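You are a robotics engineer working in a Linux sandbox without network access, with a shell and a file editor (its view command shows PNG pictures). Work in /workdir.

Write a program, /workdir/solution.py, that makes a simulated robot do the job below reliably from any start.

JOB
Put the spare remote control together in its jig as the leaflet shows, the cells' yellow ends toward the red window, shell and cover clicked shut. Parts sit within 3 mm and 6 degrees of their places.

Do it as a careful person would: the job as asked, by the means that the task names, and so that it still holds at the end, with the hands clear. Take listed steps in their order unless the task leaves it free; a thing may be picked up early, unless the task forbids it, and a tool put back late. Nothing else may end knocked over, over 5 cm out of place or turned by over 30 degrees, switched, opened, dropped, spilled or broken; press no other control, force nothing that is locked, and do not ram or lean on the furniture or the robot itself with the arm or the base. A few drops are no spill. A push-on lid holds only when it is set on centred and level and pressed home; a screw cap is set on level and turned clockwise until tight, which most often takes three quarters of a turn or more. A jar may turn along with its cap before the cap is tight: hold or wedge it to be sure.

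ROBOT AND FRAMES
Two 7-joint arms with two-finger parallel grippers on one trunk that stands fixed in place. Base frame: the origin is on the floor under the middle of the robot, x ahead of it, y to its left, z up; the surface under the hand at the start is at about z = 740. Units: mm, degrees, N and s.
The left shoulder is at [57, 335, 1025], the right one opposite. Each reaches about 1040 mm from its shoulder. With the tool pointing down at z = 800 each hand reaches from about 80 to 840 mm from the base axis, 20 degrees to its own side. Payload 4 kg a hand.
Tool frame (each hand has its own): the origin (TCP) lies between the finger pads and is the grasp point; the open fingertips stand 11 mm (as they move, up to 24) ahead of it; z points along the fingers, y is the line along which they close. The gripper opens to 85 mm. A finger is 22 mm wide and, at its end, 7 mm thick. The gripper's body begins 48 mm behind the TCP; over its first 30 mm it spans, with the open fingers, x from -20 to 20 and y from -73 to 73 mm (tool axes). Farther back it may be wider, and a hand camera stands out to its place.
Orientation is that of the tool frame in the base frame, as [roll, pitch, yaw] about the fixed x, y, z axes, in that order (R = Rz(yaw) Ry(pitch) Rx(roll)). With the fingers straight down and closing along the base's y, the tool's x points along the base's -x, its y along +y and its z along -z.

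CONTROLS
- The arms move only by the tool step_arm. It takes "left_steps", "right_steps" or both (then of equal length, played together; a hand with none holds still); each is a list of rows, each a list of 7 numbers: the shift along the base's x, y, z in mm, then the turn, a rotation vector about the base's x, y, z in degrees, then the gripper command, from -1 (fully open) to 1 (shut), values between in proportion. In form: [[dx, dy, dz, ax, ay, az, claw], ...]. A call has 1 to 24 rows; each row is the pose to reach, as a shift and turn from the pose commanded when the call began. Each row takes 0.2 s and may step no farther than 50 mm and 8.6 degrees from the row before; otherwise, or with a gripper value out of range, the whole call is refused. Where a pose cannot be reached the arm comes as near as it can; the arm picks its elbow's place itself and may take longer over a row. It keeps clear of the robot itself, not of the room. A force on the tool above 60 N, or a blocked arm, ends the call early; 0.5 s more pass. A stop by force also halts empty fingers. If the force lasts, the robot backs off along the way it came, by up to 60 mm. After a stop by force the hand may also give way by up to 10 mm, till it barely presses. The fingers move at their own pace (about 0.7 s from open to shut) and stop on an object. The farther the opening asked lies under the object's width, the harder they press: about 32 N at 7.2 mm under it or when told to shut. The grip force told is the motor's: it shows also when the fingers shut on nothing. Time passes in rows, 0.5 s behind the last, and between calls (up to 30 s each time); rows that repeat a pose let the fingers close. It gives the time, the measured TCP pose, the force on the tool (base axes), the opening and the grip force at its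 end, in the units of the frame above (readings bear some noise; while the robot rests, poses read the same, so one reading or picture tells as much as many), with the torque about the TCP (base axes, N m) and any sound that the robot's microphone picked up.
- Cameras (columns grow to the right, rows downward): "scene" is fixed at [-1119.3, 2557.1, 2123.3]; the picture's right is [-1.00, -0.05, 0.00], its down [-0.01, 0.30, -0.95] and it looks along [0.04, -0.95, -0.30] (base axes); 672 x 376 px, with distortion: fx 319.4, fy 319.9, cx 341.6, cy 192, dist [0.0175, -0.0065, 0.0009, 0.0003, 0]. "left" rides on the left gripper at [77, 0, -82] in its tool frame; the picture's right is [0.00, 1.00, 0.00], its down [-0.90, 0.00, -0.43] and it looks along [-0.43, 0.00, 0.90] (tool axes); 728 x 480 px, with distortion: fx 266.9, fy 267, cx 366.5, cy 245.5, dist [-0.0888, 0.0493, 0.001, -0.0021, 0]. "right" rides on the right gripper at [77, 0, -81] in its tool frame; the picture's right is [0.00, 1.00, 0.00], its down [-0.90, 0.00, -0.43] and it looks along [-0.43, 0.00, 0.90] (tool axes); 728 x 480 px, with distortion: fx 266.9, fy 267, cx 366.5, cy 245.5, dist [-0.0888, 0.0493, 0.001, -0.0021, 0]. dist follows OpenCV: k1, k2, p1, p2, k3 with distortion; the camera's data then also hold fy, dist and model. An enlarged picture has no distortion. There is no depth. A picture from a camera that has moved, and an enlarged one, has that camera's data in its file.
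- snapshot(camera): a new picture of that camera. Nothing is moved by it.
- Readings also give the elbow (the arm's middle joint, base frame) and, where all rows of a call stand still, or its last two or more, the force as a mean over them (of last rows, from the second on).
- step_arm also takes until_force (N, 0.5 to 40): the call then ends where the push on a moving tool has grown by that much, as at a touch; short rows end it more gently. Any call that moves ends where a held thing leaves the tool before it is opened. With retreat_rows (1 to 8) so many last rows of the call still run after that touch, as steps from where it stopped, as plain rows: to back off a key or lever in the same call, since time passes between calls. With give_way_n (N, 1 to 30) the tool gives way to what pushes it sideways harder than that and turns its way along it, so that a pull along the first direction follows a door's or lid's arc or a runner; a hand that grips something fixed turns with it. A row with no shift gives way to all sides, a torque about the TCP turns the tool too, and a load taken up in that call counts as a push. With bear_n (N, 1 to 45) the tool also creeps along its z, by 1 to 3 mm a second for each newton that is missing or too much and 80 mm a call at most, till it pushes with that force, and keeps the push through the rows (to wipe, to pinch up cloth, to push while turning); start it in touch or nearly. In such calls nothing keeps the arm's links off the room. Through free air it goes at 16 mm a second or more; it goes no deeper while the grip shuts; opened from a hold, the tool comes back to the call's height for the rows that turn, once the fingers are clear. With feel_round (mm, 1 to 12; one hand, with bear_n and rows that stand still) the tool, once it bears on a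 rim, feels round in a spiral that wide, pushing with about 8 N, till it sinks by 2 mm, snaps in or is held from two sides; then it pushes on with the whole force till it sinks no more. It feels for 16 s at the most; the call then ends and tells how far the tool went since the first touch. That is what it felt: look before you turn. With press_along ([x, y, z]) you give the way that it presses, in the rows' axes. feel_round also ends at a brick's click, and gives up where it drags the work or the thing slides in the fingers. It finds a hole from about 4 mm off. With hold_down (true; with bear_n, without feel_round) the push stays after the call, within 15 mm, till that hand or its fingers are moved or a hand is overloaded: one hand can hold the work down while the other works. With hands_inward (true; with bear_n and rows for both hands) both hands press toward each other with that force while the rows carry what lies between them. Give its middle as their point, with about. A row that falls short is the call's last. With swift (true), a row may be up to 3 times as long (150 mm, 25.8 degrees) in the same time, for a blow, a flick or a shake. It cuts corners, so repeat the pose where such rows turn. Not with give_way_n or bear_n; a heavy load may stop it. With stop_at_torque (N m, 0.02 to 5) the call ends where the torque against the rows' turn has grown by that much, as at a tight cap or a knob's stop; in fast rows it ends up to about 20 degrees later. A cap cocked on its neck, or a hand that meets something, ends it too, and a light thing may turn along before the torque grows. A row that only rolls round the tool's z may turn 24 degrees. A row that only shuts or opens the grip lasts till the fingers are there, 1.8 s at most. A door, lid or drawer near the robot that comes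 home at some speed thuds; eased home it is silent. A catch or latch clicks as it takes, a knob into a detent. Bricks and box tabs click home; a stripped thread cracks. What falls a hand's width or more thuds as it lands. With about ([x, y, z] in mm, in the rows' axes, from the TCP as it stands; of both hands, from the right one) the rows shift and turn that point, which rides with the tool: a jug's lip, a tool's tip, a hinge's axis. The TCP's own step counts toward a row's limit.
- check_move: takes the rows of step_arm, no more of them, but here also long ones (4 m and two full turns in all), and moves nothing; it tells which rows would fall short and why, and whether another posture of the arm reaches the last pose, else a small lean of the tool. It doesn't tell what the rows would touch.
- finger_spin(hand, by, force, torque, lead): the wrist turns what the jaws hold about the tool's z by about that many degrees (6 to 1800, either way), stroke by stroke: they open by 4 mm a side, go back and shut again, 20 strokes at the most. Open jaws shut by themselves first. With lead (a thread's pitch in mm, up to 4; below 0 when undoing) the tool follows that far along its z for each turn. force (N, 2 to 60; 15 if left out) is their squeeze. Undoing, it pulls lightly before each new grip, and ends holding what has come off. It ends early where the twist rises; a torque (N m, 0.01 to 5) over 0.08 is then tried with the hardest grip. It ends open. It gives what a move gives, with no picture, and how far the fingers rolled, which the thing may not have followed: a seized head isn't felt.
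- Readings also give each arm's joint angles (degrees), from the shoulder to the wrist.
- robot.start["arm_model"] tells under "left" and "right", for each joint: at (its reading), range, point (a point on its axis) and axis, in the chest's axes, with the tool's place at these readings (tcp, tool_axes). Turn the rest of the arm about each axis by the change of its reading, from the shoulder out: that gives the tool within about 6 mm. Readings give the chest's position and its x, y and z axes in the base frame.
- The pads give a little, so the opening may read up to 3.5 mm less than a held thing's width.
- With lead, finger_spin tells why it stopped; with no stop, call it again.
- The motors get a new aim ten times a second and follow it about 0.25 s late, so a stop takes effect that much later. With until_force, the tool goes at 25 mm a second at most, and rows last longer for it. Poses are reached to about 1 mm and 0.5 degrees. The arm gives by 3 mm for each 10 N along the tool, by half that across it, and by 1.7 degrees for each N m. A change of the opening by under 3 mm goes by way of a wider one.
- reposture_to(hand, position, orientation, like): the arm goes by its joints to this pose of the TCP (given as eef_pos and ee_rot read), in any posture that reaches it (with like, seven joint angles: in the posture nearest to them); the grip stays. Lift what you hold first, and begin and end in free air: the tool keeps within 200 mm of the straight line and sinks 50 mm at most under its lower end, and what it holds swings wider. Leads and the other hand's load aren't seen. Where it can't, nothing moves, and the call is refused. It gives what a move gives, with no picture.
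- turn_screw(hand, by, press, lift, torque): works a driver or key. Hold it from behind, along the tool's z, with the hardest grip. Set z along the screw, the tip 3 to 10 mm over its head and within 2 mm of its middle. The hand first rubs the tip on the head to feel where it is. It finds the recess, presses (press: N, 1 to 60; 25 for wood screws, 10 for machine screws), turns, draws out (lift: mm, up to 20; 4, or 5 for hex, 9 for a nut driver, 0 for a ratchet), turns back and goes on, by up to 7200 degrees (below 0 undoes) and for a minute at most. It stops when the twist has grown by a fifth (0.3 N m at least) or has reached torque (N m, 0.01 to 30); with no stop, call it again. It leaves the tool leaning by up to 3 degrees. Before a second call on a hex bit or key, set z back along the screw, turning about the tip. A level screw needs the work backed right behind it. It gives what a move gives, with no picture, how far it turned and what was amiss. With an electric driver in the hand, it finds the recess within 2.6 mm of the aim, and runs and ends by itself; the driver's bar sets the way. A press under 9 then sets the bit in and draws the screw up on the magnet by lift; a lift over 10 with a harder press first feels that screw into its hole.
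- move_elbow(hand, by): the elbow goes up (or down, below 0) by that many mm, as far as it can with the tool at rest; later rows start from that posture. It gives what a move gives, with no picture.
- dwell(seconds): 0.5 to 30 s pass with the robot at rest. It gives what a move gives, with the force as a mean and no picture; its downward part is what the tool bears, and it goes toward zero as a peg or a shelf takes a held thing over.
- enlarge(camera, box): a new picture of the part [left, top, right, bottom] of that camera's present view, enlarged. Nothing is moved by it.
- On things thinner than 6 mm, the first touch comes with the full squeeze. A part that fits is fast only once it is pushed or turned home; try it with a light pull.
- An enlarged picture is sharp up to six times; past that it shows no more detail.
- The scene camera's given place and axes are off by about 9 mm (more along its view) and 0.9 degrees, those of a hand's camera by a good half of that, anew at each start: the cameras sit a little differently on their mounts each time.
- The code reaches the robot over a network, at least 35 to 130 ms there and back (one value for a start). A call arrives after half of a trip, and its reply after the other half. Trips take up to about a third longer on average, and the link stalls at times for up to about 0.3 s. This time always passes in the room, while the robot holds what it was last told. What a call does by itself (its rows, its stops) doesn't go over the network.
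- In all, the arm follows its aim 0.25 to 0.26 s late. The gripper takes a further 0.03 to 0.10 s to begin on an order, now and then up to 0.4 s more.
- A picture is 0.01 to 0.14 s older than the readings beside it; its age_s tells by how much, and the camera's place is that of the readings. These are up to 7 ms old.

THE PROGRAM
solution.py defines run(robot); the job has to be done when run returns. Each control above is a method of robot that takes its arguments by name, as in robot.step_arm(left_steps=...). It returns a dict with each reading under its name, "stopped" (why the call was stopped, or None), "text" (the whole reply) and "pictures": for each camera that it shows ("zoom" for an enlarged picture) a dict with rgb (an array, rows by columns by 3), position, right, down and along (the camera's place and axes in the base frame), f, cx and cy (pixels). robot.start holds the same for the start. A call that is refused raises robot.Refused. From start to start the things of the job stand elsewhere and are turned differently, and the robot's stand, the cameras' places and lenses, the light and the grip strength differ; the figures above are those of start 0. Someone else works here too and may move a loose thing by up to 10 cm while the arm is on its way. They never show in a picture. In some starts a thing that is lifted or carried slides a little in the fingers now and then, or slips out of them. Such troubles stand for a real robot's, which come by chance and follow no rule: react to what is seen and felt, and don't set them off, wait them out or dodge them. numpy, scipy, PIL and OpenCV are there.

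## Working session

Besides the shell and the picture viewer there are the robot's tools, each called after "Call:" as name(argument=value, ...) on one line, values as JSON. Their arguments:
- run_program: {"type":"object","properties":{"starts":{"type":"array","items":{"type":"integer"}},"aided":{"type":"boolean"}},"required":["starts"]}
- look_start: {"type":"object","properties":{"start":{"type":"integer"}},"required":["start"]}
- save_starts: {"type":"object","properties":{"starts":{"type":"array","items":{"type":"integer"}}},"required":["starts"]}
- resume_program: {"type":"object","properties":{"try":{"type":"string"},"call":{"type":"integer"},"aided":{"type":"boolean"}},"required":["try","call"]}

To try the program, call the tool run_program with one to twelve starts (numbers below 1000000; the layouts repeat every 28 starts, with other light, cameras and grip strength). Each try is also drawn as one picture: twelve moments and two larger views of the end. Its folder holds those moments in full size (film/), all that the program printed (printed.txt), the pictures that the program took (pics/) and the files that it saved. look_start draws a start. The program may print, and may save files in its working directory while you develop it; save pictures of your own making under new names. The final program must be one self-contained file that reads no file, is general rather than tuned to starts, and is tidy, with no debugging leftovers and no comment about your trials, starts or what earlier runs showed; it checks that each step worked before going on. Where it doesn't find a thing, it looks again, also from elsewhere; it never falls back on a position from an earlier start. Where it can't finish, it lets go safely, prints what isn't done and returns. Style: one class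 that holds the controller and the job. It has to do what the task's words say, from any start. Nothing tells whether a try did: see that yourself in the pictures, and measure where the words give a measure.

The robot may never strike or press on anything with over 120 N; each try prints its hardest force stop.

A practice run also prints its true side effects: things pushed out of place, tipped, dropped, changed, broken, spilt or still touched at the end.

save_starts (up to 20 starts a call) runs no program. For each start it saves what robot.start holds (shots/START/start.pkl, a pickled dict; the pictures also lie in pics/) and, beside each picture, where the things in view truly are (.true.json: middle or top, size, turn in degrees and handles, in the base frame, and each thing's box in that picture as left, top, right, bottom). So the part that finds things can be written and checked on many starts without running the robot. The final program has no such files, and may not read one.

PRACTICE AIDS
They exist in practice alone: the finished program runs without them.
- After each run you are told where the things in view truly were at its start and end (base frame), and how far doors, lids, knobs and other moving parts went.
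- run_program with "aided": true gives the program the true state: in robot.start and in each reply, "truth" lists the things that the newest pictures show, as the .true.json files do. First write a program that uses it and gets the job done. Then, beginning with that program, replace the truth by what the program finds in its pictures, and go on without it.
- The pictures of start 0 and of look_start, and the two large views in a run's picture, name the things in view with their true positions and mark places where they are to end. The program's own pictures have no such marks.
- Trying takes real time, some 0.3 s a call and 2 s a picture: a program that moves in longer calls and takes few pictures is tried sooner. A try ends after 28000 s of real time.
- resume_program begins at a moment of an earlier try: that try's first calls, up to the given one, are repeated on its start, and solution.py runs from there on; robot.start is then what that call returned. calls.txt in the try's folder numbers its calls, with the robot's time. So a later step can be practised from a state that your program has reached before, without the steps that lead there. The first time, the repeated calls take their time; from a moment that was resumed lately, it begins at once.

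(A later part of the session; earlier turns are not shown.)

Call:
run_program(starts=[2,3,4,5,8,12])

```text
start 2: the program ran to its end; ended at 29 s after 15 calls; force stops 0; side effects: none; picture: runs/010_start2/film.png
truly, at the start (base frame, mm): front shell middle [584.0, 271.0, 757.0], turned -85.0 degrees; rubber keypad middle [665.0, 263.0, 757.0], turned -85.0 degrees; green circuit board middle [785.0, 315.0, 756.0], turned -179.0 degrees; red window middle [595.0, -315.0, 755.0], turned -90.0 degrees; spring contact middle [546.0, -102.0, 747.0], turned 53.0 degrees; back shell middle [781.0, -488.0, 750.0], turned 1.0 degrees; battery cell middle [563.0, -376.0, 752.0], turned 10.0 degrees; battery cell middle [768.0, -97.0, 747.0], turned -56.0 degrees; battery cover middle [470.0, -264.0, 744.0], turned -1.0 degrees; keypad mat middle [663.0, 278.0, 746.0], turned -85.0 degrees; battery mat middle [670.0, -280.0, 753.0], turned -90.0 degrees; remote jig middle [630.0, 0.0, 755.0], turned -90.0 degrees
truly, at the end (base frame, mm): front shell middle [584.0, 271.0, 757.0], turned -85.0 degrees; rubber keypad middle [665.0, 263.0, 757.0], turned -85.0 degrees; green circuit board middle [785.0, 315.0, 756.0], turned -179.0 degrees; red window middle [595.0, -315.0, 755.0], turned -90.0 degrees; spring contact middle [546.0, -102.0, 747.0], turned 53.0 degrees; back shell middle [781.0, -488.0, 750.0], turned 1.0 degrees; battery cell middle [563.0, -376.0, 752.0], turned 10.0 degrees; battery cell middle [768.0, -97.0, 747.0], turned -56.0 degrees; battery cover middle [470.0, -264.0, 744.0], turned -1.0 degrees; remote jig middle [630.0, 0.0, 755.0], turned -90.0 degrees; remote leaflet middle [927.0, 20.0, 873.0], turned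 -90.0 degrees; battery mat middle [670.0, -280.0, 753.0], turned -90.0 degrees; keypad mat middle [663.0, 278.0, 746.0], turned -85.0 degrees
29.1 32.442678451538086

start 3: the program ran to its end; ended at 28 s after 15 calls; force stops 0; side effects: none; picture: runs/010_start3/film.png
truly, at the start (base frame, mm): front shell middle [614.0, 312.0, 757.0], turned -71.0 degrees; rubber keypad middle [695.0, 323.0, 757.0], turned -71.0 degrees; green circuit board middle [777.0, 457.0, 756.0], turned 57.0 degrees; red window middle [652.0, -267.0, 755.0], turned -90.0 degrees; spring contact middle [539.0, -183.0, 747.0], turned -21.0 degrees; back shell middle [821.0, -302.0, 759.0], turned 140.0 degrees; battery cell middle [573.0, 37.0, 747.0], turned 111.0 degrees; battery cell middle [519.0, 65.0, 747.0], turned 55.0 degrees; battery cover middle [651.0, -339.0, 746.0], turned 13.0 degrees; keypad mat middle [690.0, 337.0, 746.0], turned -71.0 degrees; battery mat middle [727.0, -232.0, 753.0], turned -90.0 degrees; remote jig middle [680.0, 50.0, 755.0], turned -90.0 degrees
truly, at the end (base frame, mm): front shell middle [614.0, 312.0, 757.0], turned -71.0 degrees; rubber keypad middle [695.0, 323.0, 757.0], turned -71.0 degrees; green circuit board middle [777.0, 457.0, 756.0], turned 57.0 degrees; red window middle [652.0, -267.0, 755.0], turned -90.0 degrees; spring contact middle [539.0, -183.0, 747.0], turned -21.0 degrees; back shell middle [821.0, -302.0, 759.0], turned 140.0 degrees; battery cell middle [573.0, 37.0, 747.0], turned 111.0 degrees; battery cell middle [519.0, 65.0, 747.0], turned 55.0 degrees; battery cover middle [651.0, -339.0, 746.0], turned 13.0 degrees; remote jig middle [680.0, 50.0, 755.0], turned -90.0 degrees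; battery mat middle [727.0, -232.0, 753.0], turned -90.0 degrees; remote leaflet middle [971.0, 14.0, 873.0], turned -88.0 degrees; keypad mat middle [690.0, 337.0, 746.0], turned -71.0 degrees
28.2 30.352193593978882

start 4: the program crashed; ended at 18 s after 10 calls; force stops 1, the hardest at 63 N; side effects: none; picture: runs/010_start4/film.png
truly, at the start (base frame, mm): front shell middle [671.0, 421.0, 757.0], turned -89.0 degrees; rubber keypad middle [751.0, 406.0, 757.0], turned -89.0 degrees; green circuit board middle [857.0, 473.0, 757.0], turned 99.0 degrees; red window middle [704.0, -154.0, 755.0], turned -86.0 degrees; spring contact middle [566.0, 31.0, 747.0], turned -157.0 degrees; back shell middle [856.0, -108.0, 759.0], turned -86.0 degrees; battery cell middle [654.0, -62.0, 752.0], turned -22.0 degrees; battery cell middle [576.0, -103.0, 747.0], turned 5.0 degrees; battery cover middle [598.0, -278.0, 744.0], turned 77.0 degrees; keypad mat middle [751.0, 422.0, 746.0], turned -89.0 degrees
truly, at the end (base frame, mm): front shell middle [671.0, 421.0, 757.0], turned -89.0 degrees; rubber keypad middle [751.0, 406.0, 757.0], turned -89.0 degrees; green circuit board middle [857.0, 473.0, 757.0], turned 99.0 degrees; red window middle [704.0, -154.0, 755.0], turned -86.0 degrees; spring contact middle [566.0, 31.0, 747.0], turned -157.0 degrees; back shell middle [856.0, -108.0, 759.0], turned -86.0 degrees; battery cell middle [654.0, -62.0, 752.0], turned -22.0 degrees; battery cell middle [576.0, -103.0, 747.0], turned 5.0 degrees; battery cover middle [598.0, -278.0, 744.0], turned 77.0 degrees; keypad mat middle [751.0, 422.0, 746.0], turned -89.0 degrees
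Traceback (most recent call last):
  File "solution.py", line 318, in run
    pics+=c.sweep('right',650,(-500,-280,-60),-90)
          ~~~~~~~^^^^^^^^^^^^^^^^^^^^^^^^^^^^^^^^^
  File "solution.py", line 297, in sweep
    self.travel(hand, pose)
    ~~~~~~~~~~~^^^^^^^^^^^^
  File "solution.py", line 241, in travel
    self.glide(hand, *way, goal)
    ~~~~~~~~~~^^^^^^^^^^^^^^^^^^
  File "solution.py", line 210, in glide
    if self.step(hand, rows, **options):
       ~~~~~~~~~^^^^^^^^^^^^^^^^^^^^^^^
  File "solution.py", line 198, in step
    raise Setback(stopped)
<run_path>.Setback: stopped in row 3 (right hand): the force on the tool passed its limit at 63 N (the readings are from after the stop); the commanded pose is now the measured one

start 5: the program ran to its end; ended at 31 s after 15 calls; force stops 0; side effects: none; picture: runs/010_start5/film.png
truly, at the start (base frame, mm): front shell middle [609.0, 298.0, 757.0], turned -101.0 degrees; rubber keypad middle [685.0, 267.0, 757.0], turned -101.0 degrees; green circuit board middle [758.0, 248.0, 760.0], turned 70.0 degrees; red window middle [645.0, -315.0, 755.0], turned -90.0 degrees; spring contact middle [546.0, -121.0, 747.0], turned -27.0 degrees; back shell middle [891.0, -286.0, 753.0], turned -7.0 degrees; battery cell middle [817.0, 20.0, 747.0], turned 60.0 degrees; battery cell middle [593.0, -226.0, 752.0], turned 4.0 degrees; battery cover middle [499.0, -369.0, 744.0], turned -128.0 degrees; battery mat middle [720.0, -280.0, 753.0], turned -90.0 degrees; remote jig middle [680.0, 0.0, 755.0], turned -90.0 degrees; keypad mat middle [688.0, 282.0, 746.0], turned -101.0 degrees
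truly, at the end (base frame, mm): front shell middle [609.0, 298.0, 757.0], turned -101.0 degrees; rubber keypad middle [685.0, 267.0, 757.0], turned -101.0 degrees; green circuit board middle [758.0, 248.0, 760.0], turned 70.0 degrees; red window middle [645.0, -315.0, 755.0], turned -90.0 degrees; spring contact middle [546.0, -121.0, 747.0], turned -27.0 degrees; back shell middle [891.0, -286.0, 753.0], turned -7.0 degrees; battery cell middle [817.0, 20.0, 747.0], turned 60.0 degrees; battery cell middle [593.0, -226.0, 752.0], turned 4.0 degrees; battery cover middle [499.0, -369.0, 744.0], turned -128.0 degrees; remote jig middle [680.0, 0.0, 755.0], turned -90.0 degrees; battery mat middle [720.0, -280.0, 753.0], turned -90.0 degrees; remote leaflet middle [967.0, 40.0, 873.0], turned -91.0 degrees; keypad mat middle [688.0, 282.0, 746.0], turned -101.0 degrees
30.7 31.60822892189026

start 8: the program ran to its end; ended at 40 s after 15 calls; force stops 0; side effects: none; picture: runs/010_start8/film.png
truly, at the start (base frame, mm): front shell middle [578.0, 224.0, 757.0], turned -87.0 degrees; rubber keypad middle [659.0, 213.0, 757.0], turned -87.0 degrees; green circuit board middle [759.0, 105.0, 754.0], turned -89.0 degrees; red window middle [595.0, -365.0, 755.0], turned -90.0 degrees; back shell middle [532.0, -145.0, 753.0], turned 84.0 degrees; battery cell middle [482.0, -364.0, 747.0], turned -132.0 degrees; battery cell middle [472.0, -97.0, 747.0], turned -89.0 degrees; battery cover middle [695.0, -473.0, 746.0], turned 168.0 degrees; remote jig middle [630.0, -50.0, 755.0], turned -90.0 degrees; keypad mat middle [658.0, 228.0, 746.0], turned -87.0 degrees; battery mat middle [670.0, -330.0, 753.0], turned -90.0 degrees
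truly, at the end (base frame, mm): front shell middle [578.0, 224.0, 757.0], turned -87.0 degrees; rubber keypad middle [659.0, 213.0, 757.0], turned -87.0 degrees; green circuit board middle [759.0, 105.0, 754.0], turned -89.0 degrees; red window middle [595.0, -365.0, 755.0], turned -90.0 degrees; spring contact middle [752.0, -324.0, 752.0], turned 52.0 degrees; back shell middle [532.0, -145.0, 753.0], turned 84.0 degrees; battery cell middle [482.0, -364.0, 747.0], turned -132.0 degrees; battery cell middle [472.0, -97.0, 747.0], turned -89.0 degrees; battery cover middle [695.0, -473.0, 746.0], turned 168.0 degrees; remote jig middle [630.0, -50.0, 755.0], turned -90.0 degrees; remote leaflet middle [914.0, -75.0, 873.0], turned -91.0 degrees; battery mat middle [670.0, -330.0, 753.0], turned -90.0 degrees; keypad mat middle [658.0, 228.0, 746.0], turned -87.0 degrees
39.6 40.06073975563049

start 12: the program ran to its end; ended at 21 s after 15 calls; force stops 0; side effects: none; picture: runs/010_start12/film.png
truly, at the start (base frame, mm): front shell middle [640.0, 397.0, 757.0], turned -88.0 degrees; rubber keypad middle [721.0, 384.0, 757.0], turned -88.0 degrees; green circuit board middle [864.0, 448.0, 755.0], turned 19.0 degrees; red window middle [657.0, -207.0, 755.0], turned -92.0 degrees; spring contact middle [636.0, -87.0, 752.0], turned -175.0 degrees; back shell middle [905.0, -218.0, 753.0], turned -64.0 degrees; battery cell middle [535.0, -140.0, 747.0], turned -15.0 degrees; battery cell middle [680.0, -311.0, 750.0], turned 112.0 degrees; battery cover middle [505.0, -270.0, 744.0], turned 41.0 degrees; battery mat middle [734.0, -174.0, 753.0], turned -92.0 degrees; remote jig middle [680.0, 100.0, 755.0], turned -90.0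 degrees
truly, at the end (base frame, mm): front shell middle [640.0, 397.0, 757.0], turned -88.0 degrees; rubber keypad middle [721.0, 384.0, 757.0], turned -88.0 degrees; green circuit board middle [864.0, 448.0, 755.0], turned 19.0 degrees; red window middle [657.0, -207.0, 755.0], turned -92.0 degrees; spring contact middle [636.0, -87.0, 752.0], turned -175.0 degrees; back shell middle [905.0, -218.0, 753.0], turned -64.0 degrees; battery cell middle [535.0, -140.0, 747.0], turned -15.0 degrees; battery cell middle [680.0, -311.0, 750.0], turned 112.0 degrees; battery cover middle [505.0, -270.0, 744.0], turned 41.0 degrees; battery mat middle [734.0, -174.0, 753.0], turned -92.0 degrees; remote jig middle [680.0, 100.0, 755.0], turned -90.0 degrees; keypad mat middle [720.0, 399.0, 746.0], turned -88.0 degrees; remote leaflet middle [975.0, 100.0, 873.0], turned -90.0 degrees
21.1 25.869050979614258
```

```bash
cd /workdir; ls; ls src tools runs; cat src/a_head.py src/b_data.py
```

```text
__pycache__
pics
runs
shots
solution.py
src
start0
tmp
tools
runs:
003_start0
004_start0
005_start0
006_start1
007_start1
007_start6
008_start1
009_start1
010_start12
010_start2
010_start3
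010_start4
010_start5
010_start8

src:
a_head.py
b_data.py
c_motion.py
dev0.py

tools:
base.py
cal1.py
cal2.py
fitter.py
geo.py
k1.py
layouts.py
mk.sh
mont.py
pm.py
"""Puts the spare remote control together in its jig.

Poses are 4 x 4 matrices, lengths are mm and angles are degrees. Each thing has its own frame:
x runs toward the window end, z is up, and the origin lies in the middle of its underside
(for a cell, on its axis). Things are found by colour and then measured by fitting their edges.
"""
from types import SimpleNamespace

import cv2
import numpy as np
from numpy.linalg import inv, norm
from scipy.optimize import least_squares
from scipy.spatial.transform import Rotation


def frame(at=(0, 0, 0), yaw=0.0, pitch=0.0, roll=0.0):
    pose = np.eye(4)
    pose[:3, :3] = Rotation.from_euler("xyz", (roll, pitch, yaw), degrees=True).as_matrix()
    pose[:3, 3] = at
    return pose


def twist(step):
    """The pose that a shift and a rotation vector (six numbers) lead to."""
    pose = np.eye(4)
    pose[:3, :3] = cv2.Rodrigues(np.radians(np.asarray(step[3:], float)))[0]
    pose[:3, 3] = step[:3]
    return pose


def untwist(pose):
    return np.r_[pose[:3, 3], Rotation.from_matrix(pose[:3, :3]).as_rotvec(degrees=True)]


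def apply(pose, points):
    return np.asarray(points, float) @ pose[:3, :3].T + pose[:3, 3]


def raised(pose, height):
    return frame((0, 0, height)) @ pose


def heading(vector):
    return np.degrees(np.arctan2(vector[1], vector[0]))


def angle_about(axis, first, second):
    return np.degrees(np.arctan2(axis @ np.cross(first, second), first @ second))


def tilt_of(pose):
    return np.degrees(np.arccos(np.clip(pose[2, 2], -1, 1)))


def loop(*corners):
    return list(zip(corners, corners[1:] + corners[:1]))


def flat(x0, x1, y0, y1, z):
    return loop((x0, y0, z), (x1, y0, z), (x1, y1, z), (x0, y1, z))


def cage(x0, x1, y0, y1, z0, z1):
    posts = [((x, y, z0), (x, y, z1)) for x in (x0, x1) for y in (y0, y1)]
    return flat(x0, x1, y0, y1, z0) + flat(x0, x1, y0, y1, z1) + posts


def ring(x, y, z, radius):
    outer = radius / np.cos(np.pi / 10)
    return loop(*[(x + outer * np.cos(a), y + outer * np.sin(a), z) for a in np.arange(10) * np.pi / 5])


def both_sides(lines, axis=1):
    """These lines and their mirror images across one axis."""
    flip = np.where(np.arange(3) == axis, -1, 1)
    return lines + [(flip * a, flip * b) for a, b in lines]


def both_boxes(boxes, axis=1):
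    mirrored = np.array(boxes, float)
    mirrored[:, 2 * axis:2 * axis + 2] = -mirrored[:, 2 * axis:2 * axis + 2][:, ::-1]
    return list(boxes) + mirrored.tolist()


def shape(boxes, lines, step=2.5, **more):
    """A thing's model: solid boxes (x0, x1, y0, y1, z0, z1) and points along its visible edges."""
    points, ways = [], []
    for a, b in np.array(lines, float):
        count = max(1, int(norm(b - a) / step))
        points.append(a + (np.arange(count)[:, None] + 0.5) / count * (b - a))
        ways.append(np.tile((b - a) / norm(b - a), (count, 1)))
    boxes = np.array(boxes, float)
    return SimpleNamespace(boxes=boxes, points=np.vstack(points), ways=np.vstack(ways),
                           low=boxes[:, 0::2].min(0), high=boxes[:, 1::2].max(0), **more)


HANDS = ("left", "right")
UP = np.array([0.0, 0.0, 1.0])
DOWN = frame(pitch=180)     # the tool pointing down, with its camera on the -x side
TABLE_HEIGHT = 740.0        # roughly; it is measured by touch
SAFE_HEIGHT = 95.0          # of an empty hand's TCP over the table
```

```bash
cd /workdir; cat src/c_motion.py src/dev0.py
```

```text
class Setback(Exception):
    """A step did not go as planned and has to be tried again."""


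class RemoteAssembly:
    """Controls the two arms and does the job."""

    def __init__(self, robot):
        self.robot = robot
        self.now = robot.start
        self.claw = dict.fromkeys(HANDS, -1.0)
        self.table = TABLE_HEIGHT
        self.lens, self.mount, self.arm = {}, {}, {}
        for hand in HANDS:
            picture = robot.start["pictures"][hand]
            camera = frame(picture["position"])
            axes = np.column_stack([picture["right"], picture["down"], picture["along"]])
            camera[:3, :3] = Rotation.from_matrix(axes).as_matrix()
            self.mount[hand] = inv(self.tool(hand)) @ camera
            self.lens[hand] = picture
            model = robot.start["arm_model"][hand]
            joints = np.array(model["point"])
            self.arm[hand] = SimpleNamespace(
                shoulder=np.r_[joints[0, :2], joints[1, 2]] + robot.start["chest position"],
                upper=norm(joints[3] - joints[1]), fore=norm(joints[5] - joints[3]),
                wrist=norm(model["tcp"] - joints[5]), sense=-np.sign(model["axis"][0][2]))
        self.active = None
        self.jig = {}       # the jig's pose as each hand measures it
        self.loose = {}     # poses of the things that lie about
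        self.fitted = {}    # poses of the parts that are in place, in the jig's frame
        self.held = None

    # ------------------------------------------------------------------ moving

    def tool(self, hand):
        roll, pitch, yaw = self.now[hand + "_ee_rot"]
        return frame(self.now[hand + "_eef_pos"], yaw, pitch, roll)

    def gap(self, hand):
        return self.now[hand + "_finger_gap"]

    @staticmethod
    def tip(gap):
        """How far the fingertips stand ahead of the TCP at this opening."""
        return np.sqrt(57.15 ** 2 - (gap / 2 - 5.4) ** 2) - 32.6

    def posture(self, hand, pose):
        """Joint angles that reach the pose with the elbow up, and the length the arm has to spare."""
        arm, along = self.arm[hand], pose[:3, 2]
        wrist = pose[:3, 3] - arm.wrist * along - arm.shoulder
        spare = arm.upper + arm.fore - norm(wrist)
        span = min(norm(wrist), arm.upper + arm.fore - 0.1)
        bend = np.arccos((span ** 2 - arm.upper ** 2 - arm.fore ** 2) / (2 * arm.upper * arm.fore))
        lift = np.arccos(wrist[2] / norm(wrist)) - np.arcsin(arm.fore * np.sin(bend) / span)
        out = np.r_[wrist[:2], 0] / norm(wrist[:2])
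        forearm = np.sin(lift + bend) * out + np.cos(lift + bend) * UP
        hinge = np.cross(forearm, along)
        return np.array([
            -arm.sense * heading(out), np.degrees(lift), 0, np.degrees(bend),
            arm.sense * angle_about(forearm, np.cross(UP, out), hinge),
            np.degrees(np.arccos(np.clip(forearm @ along, -1, 1))),
            arm.sense * angle_about(along, -hinge, pose[:3, 1])]), spare

    def reaches(self, hand, *poses):
        for pose in poses:
            angles, spare = self.posture(hand, pose)
            if (spare < 9 or angles[3] > 135 or abs(angles[4]) > 70 or not 14 < angles[5] < 108
                    or abs(angles[6]) > 158):
                return False
        return True

    def line(self, hand, start, goal, stride):
        """Poses along a straight line, rolling the way round that the wrist allows."""
        lean = np.cross(start[:3, 2], goal[:3, 2])
        lean *= np.degrees(np.arctan2(norm(lean), start[:3, 2] @ goal[:3, 2])) / (norm(lean) + 1e-12)
        leaned = twist(np.r_[0, 0, 0, lean])[:3, :3] @ start[:3, 0]
        roll = angle_about(goal[:3, 2], leaned, goal[:3, 0])
        wrist_turn = self.posture(hand, goal)[0][6] - self.posture(hand, start)[0][6]
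        roll += 360 * round((self.arm[hand].sense * wrist_turn - roll) / 360)
        shift = goal[:3, 3] - start[:3, 3]
        count = int(max(norm(shift) / stride, np.hypot(roll, norm(lean)) / 8.2)) + 1
        poses = []
        for part in np.arange(1, count + 1) / count:
            pose = twist(np.r_[0, 0, 0, lean * part]) @ start @ frame(yaw=roll * part)
            pose[:3, 3] = start[:3, 3] + shift * part
            poses.append(pose)
        return poses

    def step(self, hand, rows, **options):
        """Plays rows of shifts and turns. Tells whether they were ended by the touch asked for."""
        rows = [[*map(float, row), self.claw[hand]] for row in rows]
        self.now = self.robot.step_arm(**{hand + "_steps": rows}, **options)
        stopped = self.now["stopped"]
        if stopped and not (options and "as much as was asked" in stopped):
            raise Setback(stopped)
        return bool(stopped)

    def glide(self, hand, *goals, stride=45.0, **options):
        """Moves through these poses in straight lines."""
        poses = [self.tool(hand)]
        for goal in goals:
            poses += self.line(hand, poses[-1], goal, stride)
        for first in range(0, len(poses) - 1, 24):
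            base = poses[first]
            rows = [np.r_[pose[:3, 3] - base[:3, 3], untwist(pose @ inv(base))[3:]]
                    for pose in poses[first + 1:first + 25]]
            if self.step(hand, rows, **options):
                return True
        return False

    def repose(self, hand, pose):
        """Goes to the pose by the joints, ending with the elbow up."""
        orientation = Rotation.from_matrix(pose[:3, :3]).as_euler("xyz", degrees=True)
        self.now = self.robot.reposture_to(hand=hand, position=pose[:3, 3].tolist(),
                                           orientation=orientation.tolist(),
                                           like=self.posture(hand, pose)[0].tolist())

    def set_gap(self, hand, gap, wait=3):
        self.claw[hand] = float(np.clip(1 - gap / 42.5, -1, 1))
        if wait:
            self.step(hand, [np.zeros(6)] * wait)

    def within_reach(self, hand, pose):
        """The pose, drawn in toward the shoulder as far as the arm needs."""
        inward = np.r_[(self.arm[hand].shoulder - pose[:3, 3])[:2], 0]
        while self.posture(hand, pose)[1] < 6:
            pose = frame(2 * inward / norm(inward)) @ pose
        return pose

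    def travel(self, hand, goal, height=SAFE_HEIGHT):
        """Goes to the pose by way of a safe height."""
        self.use(hand)
        start = self.tool(hand)
        way = []
        if norm(goal[:2, 3] - start[:2, 3]) > 5 or norm(untwist(inv(start) @ goal)[3:]) > 5:
            way = [self.within_reach(hand, raised(pose, self.table + height - pose[2, 3]))
                   for pose in (start, goal) if pose[2, 3] < self.table + height]
        self.glide(hand, *way, goal)
        if not self.held and abs(self.now[hand + "_joint angles"][2]) > 45:
            self.lower_swivel(hand)

    def lower_swivel(self, hand):
        """Brings an elbow that has drifted to the side up again."""
        pose = self.tool(hand)
        self.now = self.robot.move_elbow(hand=hand, by=60)
        self.glide(hand, pose)

    def rest_pose(self, hand):
        side = np.sign(self.arm[hand].shoulder[1])
        return frame((400, side * 480, self.table + 200), -90) @ DOWN

    def use(self, hand):
        """Makes room for this hand by parking the other."""
        other, self.active = self.active, hand
        if other not in (None, hand):
            start = self.tool(other)
            lifted = raised(start, max(0, self.table + SAFE_HEIGHT - start[2, 3]))
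            self.glide(other, self.within_reach(other, lifted), self.rest_pose(other))

    # ------------------------------------------------------------------ taking pictures

    def shoot(self, hand, points=None, box=None):
        """An enlarged picture from a hand's camera that takes in these points."""
        lens, tool = self.lens[hand], self.tool(hand)
        size = np.array(lens["rgb"].shape[1::-1], float)
        if box is None:
            local = apply(inv(tool @ self.mount[hand]), points)
            rays = local[:, :2] / np.maximum(local[:, 2:], 20)
            pixels = np.clip(rays * lens["f"] + (lens["cx"], lens["cy"]), 0, size)
            half = size * np.clip((np.ptp(pixels, axis=0) / size).max(), 1 / 6, 0.8) / 2
            middle = np.clip((pixels.min(0) + pixels.max(0)) / 2, half, size - half)
            box = np.r_[middle - half, middle + half]
        zoom = self.robot.enlarge(camera=hand, box=[float(side) for side in box])["pictures"]["zoom"]
        return SimpleNamespace(hand=hand, tool=tool, gap=self.gap(hand), f=zoom["f"],
                               centre=np.array([zoom["cx"], zoom["cy"]]),
                               image=cv2.GaussianBlur(zoom["rgb"].astype(np.float32), (0, 0), 0.8))

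    def view_pose(self, hand, point, distance, azimuth, lean):
        """The tool pose from which the camera looks at the point along this heading.

        The tool leans by so much away from the shoulder.
        """
        out = heading(point - self.arm[hand].shoulder)
        pose = frame(yaw=out, pitch=-lean) @ frame(yaw=azimuth - out) @ DOWN
        pose[:3, 3] = point - apply(pose @ self.mount[hand], (0, 0, distance))
        return pose

    def sweep(self, hand, x, ys, yaw):
        """Pictures of the bench from above."""
        pictures = []
        size = np.array(self.lens[hand]["rgb"].shape[1::-1])
        for y in ys:
            pose = self.within_reach(hand, frame((x, y, self.table + 250), yaw) @ DOWN)
            self.travel(hand, pose)
            pictures.append(self.shoot(hand, box=np.tile(size, 2) * (0.13, 0.03, 0.87, 0.77)))
        return pictures


import pickle, time
def dump(name, pics):
    pickle.dump([dict(vars(p), image=np.clip(p.image+.5,0,255).astype(np.uint8)) for p in pics], open(name+'.pkl','wb'))
def truth(r):
    d={}
    for t in r.get('truth',[]):
        n=t['name']
        if n in d: n+='2'
        d[n]=t
    return d
def run(robot):
    np.set_printoptions(precision=1,suppress=True,linewidth=200)
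    t0=time.time()
    c=RemoteAssembly(robot); pics=[]
    for h in ('right','left'): c.repose(h,c.rest_pose(h))
    pics+=c.sweep('left',650,(540,340,140),-90)
    pics+=c.sweep('right',650,(-500,-280,-60),-90)
    dump('survey',pics)
    pickle.dump(c.mount,open('mount.pkl','wb'))
    print(c.now['time_s'],time.time()-t0)
```

```bash
cd /workdir; cat tools/fitter.py tools/geo.py tools/pm.py tools/mk.sh; cat tmp/j.py
```

```text
from geo import *
def move(T,X): return X@T[:3,:3].T+T[:3,3]
inv=np.linalg.inv
def loop(*pts): return [(a,b) for a,b in zip(pts,pts[1:]+pts[:1])]
def flat(x0,x1,y0,y1,z): return loop((x0,y0,z),(x1,y0,z),(x1,y1,z),(x0,y1,z))
def uprights(x0,x1,y0,y1,z0,z1): return [((x,y,z0),(x,y,z1)) for x in(x0,x1) for y in (y0,y1)]
def cage(x0,x1,y0,y1,z0,z1): return flat(x0,x1,y0,y1,z0)+flat(x0,x1,y0,y1,z1)+uprights(x0,x1,y0,y1,z0,z1)
def ring(x,y,z,r,n=10):
    a=np.arange(n)*2*np.pi/n; r=r/np.cos(np.pi/n)
    return loop(*[(x+r*np.cos(t),y+r*np.sin(t),z) for t in a])
def model(boxes,lines,step=2.5):
    P=[];D=[];I=[]
    for i,(a,b) in enumerate(lines):
        a=np.array(a,float);b=np.array(b,float);L=np.linalg.norm(b-a);n=max(1,int(L/step))
        P.append(a+(np.arange(n)[:,None]+.5)/n*(b-a));D.append(np.tile((b-a)/L,(n,1)));I+=[i]*n
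    return dict(boxes=np.array(boxes,float),pts=np.vstack(P),dirs=np.vstack(D),ids=np.array(I),lines=lines)
def hidden(boxes,X,eye,shrink=0.25):
    d=eye-X; d=np.where(np.abs(d)<1e-9,1e-9,d)[:,None]
    a=(boxes[:,0::2]+shrink-X[:,None])/d; b=(boxes[:,1::2]-shrink-X[:,None])/d
    lo=np.minimum(a,b).max(2); hi=np.maximum(a,b).min(2)
    return ((lo<hi)&(hi>0)&(lo<1)).any(1)
def tip(gap): return 11+13*(1-(gap/85)**2)
def finger_boxes(gap):
    g=gap/2;t=tip(gap)
    return np.array([b for lo,hi in((g-1,g+9),(-g-9,-g+1)) for b in[(-12,12,lo,hi,t-70,t+1)]]+[(-20,20,g,75,-80,t-30),(-20,20,-75,-g,-80,t-30),(-38,38,-45,45,-150,-48)])
def prep(p):
    if 'img' not in p: p['img']=cv2.GaussianBlur(p['rgb'].astype(np.float32),(0,0),0.8)
    return p
def visible(m,T,p,C):
    X=m['pts']; eye=move(inv(T),C[:3,3]); ok=~hidden(m['boxes'],X,eye)
    Tt=inv(H(p['tool'][1],p['tool'][0])); ok&=~hidden(finger_boxes(p['gap']),move(Tt@T,X),move(Tt,C[:3,3]),0)
    uv=proj(p,C,move(T,X)); t=proj(p,C,move(T,X+m['dirs']*.1))-uv
    ok&=(uv>4).all(1)&(uv<np.array(p['rgb'].shape[1::-1])-5).all(1)
    t/=np.linalg.norm(t,axis=1,keepdims=True)+1e-9
    return np.flatnonzero(ok),uv[ok],t[ok]
def find_edges(p,uv,t,R):
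    n=t[:,::-1]*[1,-1]; s=np.arange(-int(R*2)-4,int(R*2)+5)/2
    g=uv[:,None,None]+s[None,:,None,None]*n[:,None,None]+np.array([-2,0,2])[None,None,:,None]*t[:,None,None]
    v=cv2.remap(prep(p)['img'],g.reshape(len(uv),-1,2).astype(np.float32),None,cv2.INTER_LINEAR,borderMode=cv2.BORDER_REPLICATE).reshape(len(uv),len(s),3,3).mean(2)
    G=np.linalg.norm(v[:,4:]-v[:,:-4],axis=2)/(v.mean((1,2))[:,None]+25); s=s[2:-2]
    pk=(G[:,1:-1]>=G[:,2:])&(G[:,1:-1]>G[:,:-2])
    sc=np.where(pk,np.minimum(G[:,1:-1],0.35)*np.exp(-(s[1:-1]/R)**2),0); k=sc.argmax(1)+1; i=np.arange(len(uv))
    a,b,c=G[i,k-1],G[i,k],G[i,k+1]
    off=s[k]+0.25*(a-c)/np.minimum(a-2*b+c,-1e-9)
    ok=sc.max(1)>0
    return n,np.where(ok,off,0),np.where(ok,np.clip((b-0.03)/0.12,0,1),0)
def fit(m,T,pics,delta,sig=(5,5,5,5,5,5),dsig=None,Rs=(8,5,4,3,2.5,2)):
    T0=T; x=np.r_[np.zeros(6),delta].astype(float); x0=x.copy()
    W=1/np.r_[sig,dsig if dsig is not None else [1e-4]*6]
    for R in Rs:
        obs=[]
        for p in pics:
            i,uv,t=visible(m,T0@twist(x[:6]),p,camT(p,x[6:]))
            if len(i)==0: continue
            n,off,w=find_edges(p,uv,t,R); obs.append((p,i,uv+n*off[:,None],n,w))
        w0=np.concatenate([o[4] for o in obs])
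        def res(x): return np.concatenate([((proj(p,camT(p,x[6:]),move(T0@twist(x[:6]),m['pts'][i]))-q)*n).sum(1) for p,i,q,n,w in obs])
        r=res(x); J=np.stack([(res(x+e*.01)-r)/.01 for e in np.eye(12)],1); dx=np.zeros(12)
        for k in range(5):
            w=w0/(1+((r+J@dx)/(R/4))**2)/4
            dx=np.linalg.solve((J.T*w)@J+np.diag(W**2),-(J.T*w)@r-W**2*(x-x0))
        x=x+dx
    r=res(x)
    return T0@twist(x[:6]),x[6:],dict(q=float((w0*(np.abs(r)<1)).mean()),rms=float(np.sqrt((w*r*r).sum()/w.sum())),n=len(r))
def report(m,T,pics,delta,R=4,groups=None):
    rows={}
    for k,p in enumerate(pics):
        C=camT(p,delta); i,uv,t=visible(m,T,p,C)
        if len(i)==0: continue
        n,off,w=find_edges(p,uv,t,R); X=m['pts'][i]
        J=np.stack([((proj(p,C,move(T,X+e*.01))-uv)*n).sum(1)/.01 for e in np.eye(3)],1)
        for a,b,c,d in zip(m['ids'][i],J,off,w): rows.setdefault(a,[]).append(np.r_[b,c,d])
    for a in sorted(rows):
        l=np.array(m['lines'][a],float)
        if np.linalg.norm(l[1]-l[0])<4: continue
        A=np.array(rows[a]); J,o,w0=A[:,:3],A[:,3],A[:,4]; d=np.zeros(3)
        for k in range(6):
            w=w0/(1+((o-J@d)/(1 if k else 3))**2); d=np.linalg.solve((J.T*w)@J+np.eye(3)*3,(J.T*w)@o)
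        print(' '.join(f'{u:g}' if u==v else f'{u:g}..{v:g}' for u,v in l.T.round(2)),'->',d.round(1),'n',len(o),'w %.1f'%w.mean())
def draw(m,T,p,delta,gamma=0.6):
    im=(255*np.clip(p['rgb']/np.percentile(p['rgb'],99.5),0,1)**gamma).astype(np.uint8)
    i,uv,t=visible(m,T,p,camT(p,delta))
    for u in uv: cv2.circle(im,(int(u[0]*16),int(u[1]*16)),12,(255,0,255),-1,cv2.LINE_AA,4)
    return im[::-1,::-1]
def show(T): return f"{T[:3,3]} ypr {Rot.from_matrix(T[:3,:3]).as_euler('ZYX',degrees=True)}"
def mirror(lines,sx=(1,-1),sy=(1,-1)): return [tuple((p[0]*a,p[1]*b,p[2]) for p in l) for a in sx for b in sy for l in lines]
def mbox(b,sx=(1,-1),sy=(1,-1)): return [(*sorted((b[0]*a,b[1]*a)),*sorted((b[2]*c,b[3]*c)),b[4],b[5]) for a in sx for c in sy]
import sys; sys.path.insert(0,'tools')
from base import *
from pm import montage
from scipy.optimize import least_squares
np.set_printoptions(precision=2,suppress=True,linewidth=200)
def H(R=np.eye(3),t=(0,0,0)):
    T=np.eye(4); T[:3,:3]=R; T[:3,3]=t; return T
def twist(x): return H(Rot.from_rotvec(x[3:],degrees=True).as_matrix(),x[:3])
s_,c_=np.sin(np.radians(25.5)),np.cos(np.radians(25.5))
M0=H(np.array([[0,1,0],[-c_,0,-s_],[-s_,0,c_]]).T,[77,0,-81.5])
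def load(f): return pickle.load(open(f,'rb'))
def camT(p,delta): return H(p['tool'][1],p['tool'][0])@M0@twist(delta)
def proj(p,C,X):
    Y=(np.atleast_2d(X)-C[:3,3])@C[:3,:3]; return Y[:,:2]/Y[:,2:]*p['f']+[p['cx'],p['cy']]
def rect(p,C,T,xr,yr,z,s,gamma=0.6,grid=10,axes=(0,1,2)):
    xs=np.arange(xr[0],xr[1],1/s); ys=np.arange(yr[1],yr[0],-1/s)
    X,Y=np.meshgrid(xs,ys); P=np.zeros((X.size,3)); P[:,axes[0]]=X.ravel(); P[:,axes[1]]=Y.ravel(); P[:,axes[2]]=z
    uv=proj(p,C,P@T[:3,:3].T+T[:3,3]).astype(np.float32).reshape(*X.shape,2)
    im=cv2.remap(p['rgb'],uv,None,cv2.INTER_CUBIC)
    im=(255*np.clip(im/np.percentile(im,99),0,1)**gamma).astype(np.uint8)
    for x in range(int(np.ceil(xr[0])),int(xr[1])+1):
        u=int(round((x-xr[0])*s))
        if x%grid==0: cv2.putText(im,str(x),(u-8,22),0,0.4,(255,255,0)); im[::4,min(u,im.shape[1]-1)]=(255,255,0)
        if s>=6: im[:8 if x%5==0 else 4,min(u,im.shape[1]-1)]=(255,0,0)
    for y in range(int(np.ceil(yr[0])),int(yr[1])+1):
        v=min(int(round((yr[1]-y)*s)),im.shape[0]-1)
        if y%grid==0: cv2.putText(im,str(y),(10,v+4),0,0.4,(255,255,0)); im[v,::4]=(255,255,0)
        if s>=6: im[v,:8 if y%5==0 else 4]=(255,0,0)
    return im
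# montage of pickled pictures
import sys,pickle,cv2,numpy as np
def montage(ims,cols,sc,out):
    ims=[cv2.resize(np.ascontiguousarray(i),None,fx=sc,fy=sc,interpolation=cv2.INTER_AREA if sc<1 else cv2.INTER_CUBIC) for i in ims]
    w=max(i.shape[1] for i in ims); h=max(i.shape[0] for i in ims)
    W=np.zeros((h*((len(ims)+cols-1)//cols),w*cols,3),np.uint8)
    for k,i in enumerate(ims): W[h*(k//cols):h*(k//cols)+i.shape[0],w*(k%cols):w*(k%cols)+i.shape[1]]=i
    cv2.imwrite(out,W[:,:,::-1])
if __name__=='__main__':
    montage([pickle.load(open(f,'rb'))['rgb'][::-1,::-1] for f in sys.argv[4:]],int(sys.argv[2]),float(sys.argv[3]),sys.argv[1])
#!/bin/bash
cd /workdir; cat src/[a-h]_*.py $1 > solution.py; python3 -m py_compile solution.py
import sys; sys.path.insert(0,'tools')
from fitter import *
D='runs/009_start1/'
dl=np.load('tmp/dl.npy'); dr=np.load('tmp/dr.npy')
ims=[]
for cl in (-1,0.7):
    p=load(D+f'fing{cl}.pkl'); T=H(p['tool'][1],p['tool'][0]); ims.append((255*np.clip(p['rgb']/np.percentile(p['rgb'],70),0,1)**.6).astype(np.uint8)[::-1,::-1])
for cl in (-0.4,0.7):
    p=load(D+f'side{cl}.pkl'); t,R=load(D+f'lp{cl}.pkl'); T=H(R,t)
    ims.append(rect(p,camT(p,dr),T@H(rx(180)),(-72,72),(-30,65),11,5,axes=(1,2,0),gamma=.5))
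montage(ims,2,1,'tmp/a.png')
```

```bash
cd /workdir; ls runs/010_start4 runs/010_start4/film runs/010_start4/pics; cat runs/010_start4/calls.txt; cat runs/010_start4/printed.txt | tail -20; cat runs/010_start2/calls.txt | cut -c1-200; cat tools/layouts.py
```

```text
runs/010_start4:
calls.txt
film
film.png
pics
printed.txt
solution.py

runs/010_start4/film:
00_0s.png
01_0s.png
02_9s.png
03_9s.png
04_9s.png
05_9s.png
06_14s.png
07_14s.png
08_14s.png
09_14s.png
10_18s.png
11_18s.png

runs/010_start4/pics:
000_left.json
000_left.png
000_right.json
000_right.png
000_scene.json
000_scene.png
005_zoom.json
005_zoom.png
007_zoom.json
007_zoom.png
010_zoom.json
010_zoom.png
1 2.6 s reposture_to
2 8.5 s reposture_to
3 10.4 s step_arm
4 10.5 s enlarge
5 12.1 s step_arm
6 12.2 s enlarge
7 13.9 s step_arm
8 14.0 s enlarge
9 17.0 s step_arm
10 18.1 s step_arm
Traceback (most recent call last):
  File "solution.py", line 318, in run
    pics+=c.sweep('right',650,(-500,-280,-60),-90)
          ~~~~~~~^^^^^^^^^^^^^^^^^^^^^^^^^^^^^^^^^
  File "solution.py", line 297, in sweep
    self.travel(hand, pose)
    ~~~~~~~~~~~^^^^^^^^^^^^
  File "solution.py", line 241, in travel
    self.glide(hand, *way, goal)
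    ~~~~~~~~~~^^^^^^^^^^^^^^^^^^
  File "solution.py", line 210, in glide
    if self.step(hand, rows, **options):
       ~~~~~~~~~^^^^^^^^^^^^^^^^^^^^^^^
  File "solution.py", line 198, in step
    raise Setback(stopped)
<run_path>.Setback: stopped in row 3 (right hand): the force on the tool passed its limit at 63 N (the readings are from after the stop); the commanded pose is now the measured one
1 3.7 s reposture_to
2 15.2 s reposture_to
3 17.0 s step_arm
4 17.1 s enlarge
5 18.7 s step_arm
6 18.7 s enlarge
7 20.3 s step_arm
8 20.4 s enlarge
9 23.9 s step_arm
10 25.9 s step_arm
11 25.9 s enlarge
12 27.5 s step_arm
13 27.5 s enlarge
14 29.1 s step_arm
15 29.1 s enlarge
import json,pickle,glob
for s in range(28):
    d=pickle.load(open(f'shots/{s}/start.pkl','rb'))
    th={}
    for c in ('scene','left','right'):
        for t in json.load(open(f'shots/{s}/pics/000_{c}.true.json'))['things']:
            th[(t['name'],tuple(t['centre']))]=t
    print('---',s,d['left_eef_pos'],d['left_ee_rot'],d['right_eef_pos'],d['right_ee_rot'],d['chest position'])
    print('; '.join(f"{t['name'].replace('battery ','b').replace('green circuit ','')} {[int(x) for x in t['centre']]} y{t['yaw']:.0f} t{t['tilt']}" for k,t in sorted(th.items())))
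```

View /workdir/shots/4/pics/000_scene.png

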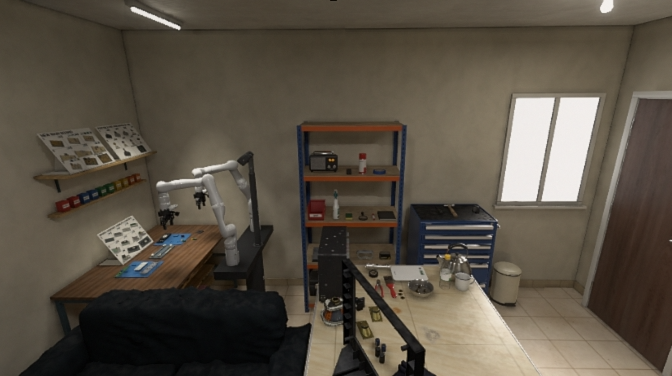

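```bash
cd /workdir; python3 -c "
import cv2,glob,numpy as np
fs=sorted(glob.glob('runs/010_start4/film/*.png'))
print([ (f,cv2.imread(f).shape) for f in fs[:1]])
ims=[cv2.imread(f) for f in (fs[0],fs[2],fs[6],fs[10])]
ims=[cv2.resize(i,None,fx=1,fy=1) for i in ims]
cv2.imwrite('tmp/a.png',np.vstack([np.hstack(ims[:2]),np.hstack(ims[2:])]))
"; python3 tools/layouts.py | sed -n '9,10p'
```

```text
[('runs/010_start4/film/00_0s.png', (400, 640, 3))]
--- 4 [494.4, 385.4, 1088.0] [-180.0, 0.1, 179.9] [451.5, -87.8, 1077.3] [180.0, 0.0, 180.0] [0.1, -0.0, 1024.9]
back shell [856, -108, 759] y-86 t0; bcell [576, -103, 747] y5 t0; bcell [654, -62, 752] y-22 t11; bcover [598, -278, 744] y77 t0; front shell [671, 421, 757] y-89 t0; board [857, 473, 757] y99 t15; keypad mat [751, 422, 746] y-89 t0; red window [704, -154, 755] y-86 t0; rubber keypad [751, 406, 757] y-89 t0; spring contact [566, 31, 747] y-157 t0
```

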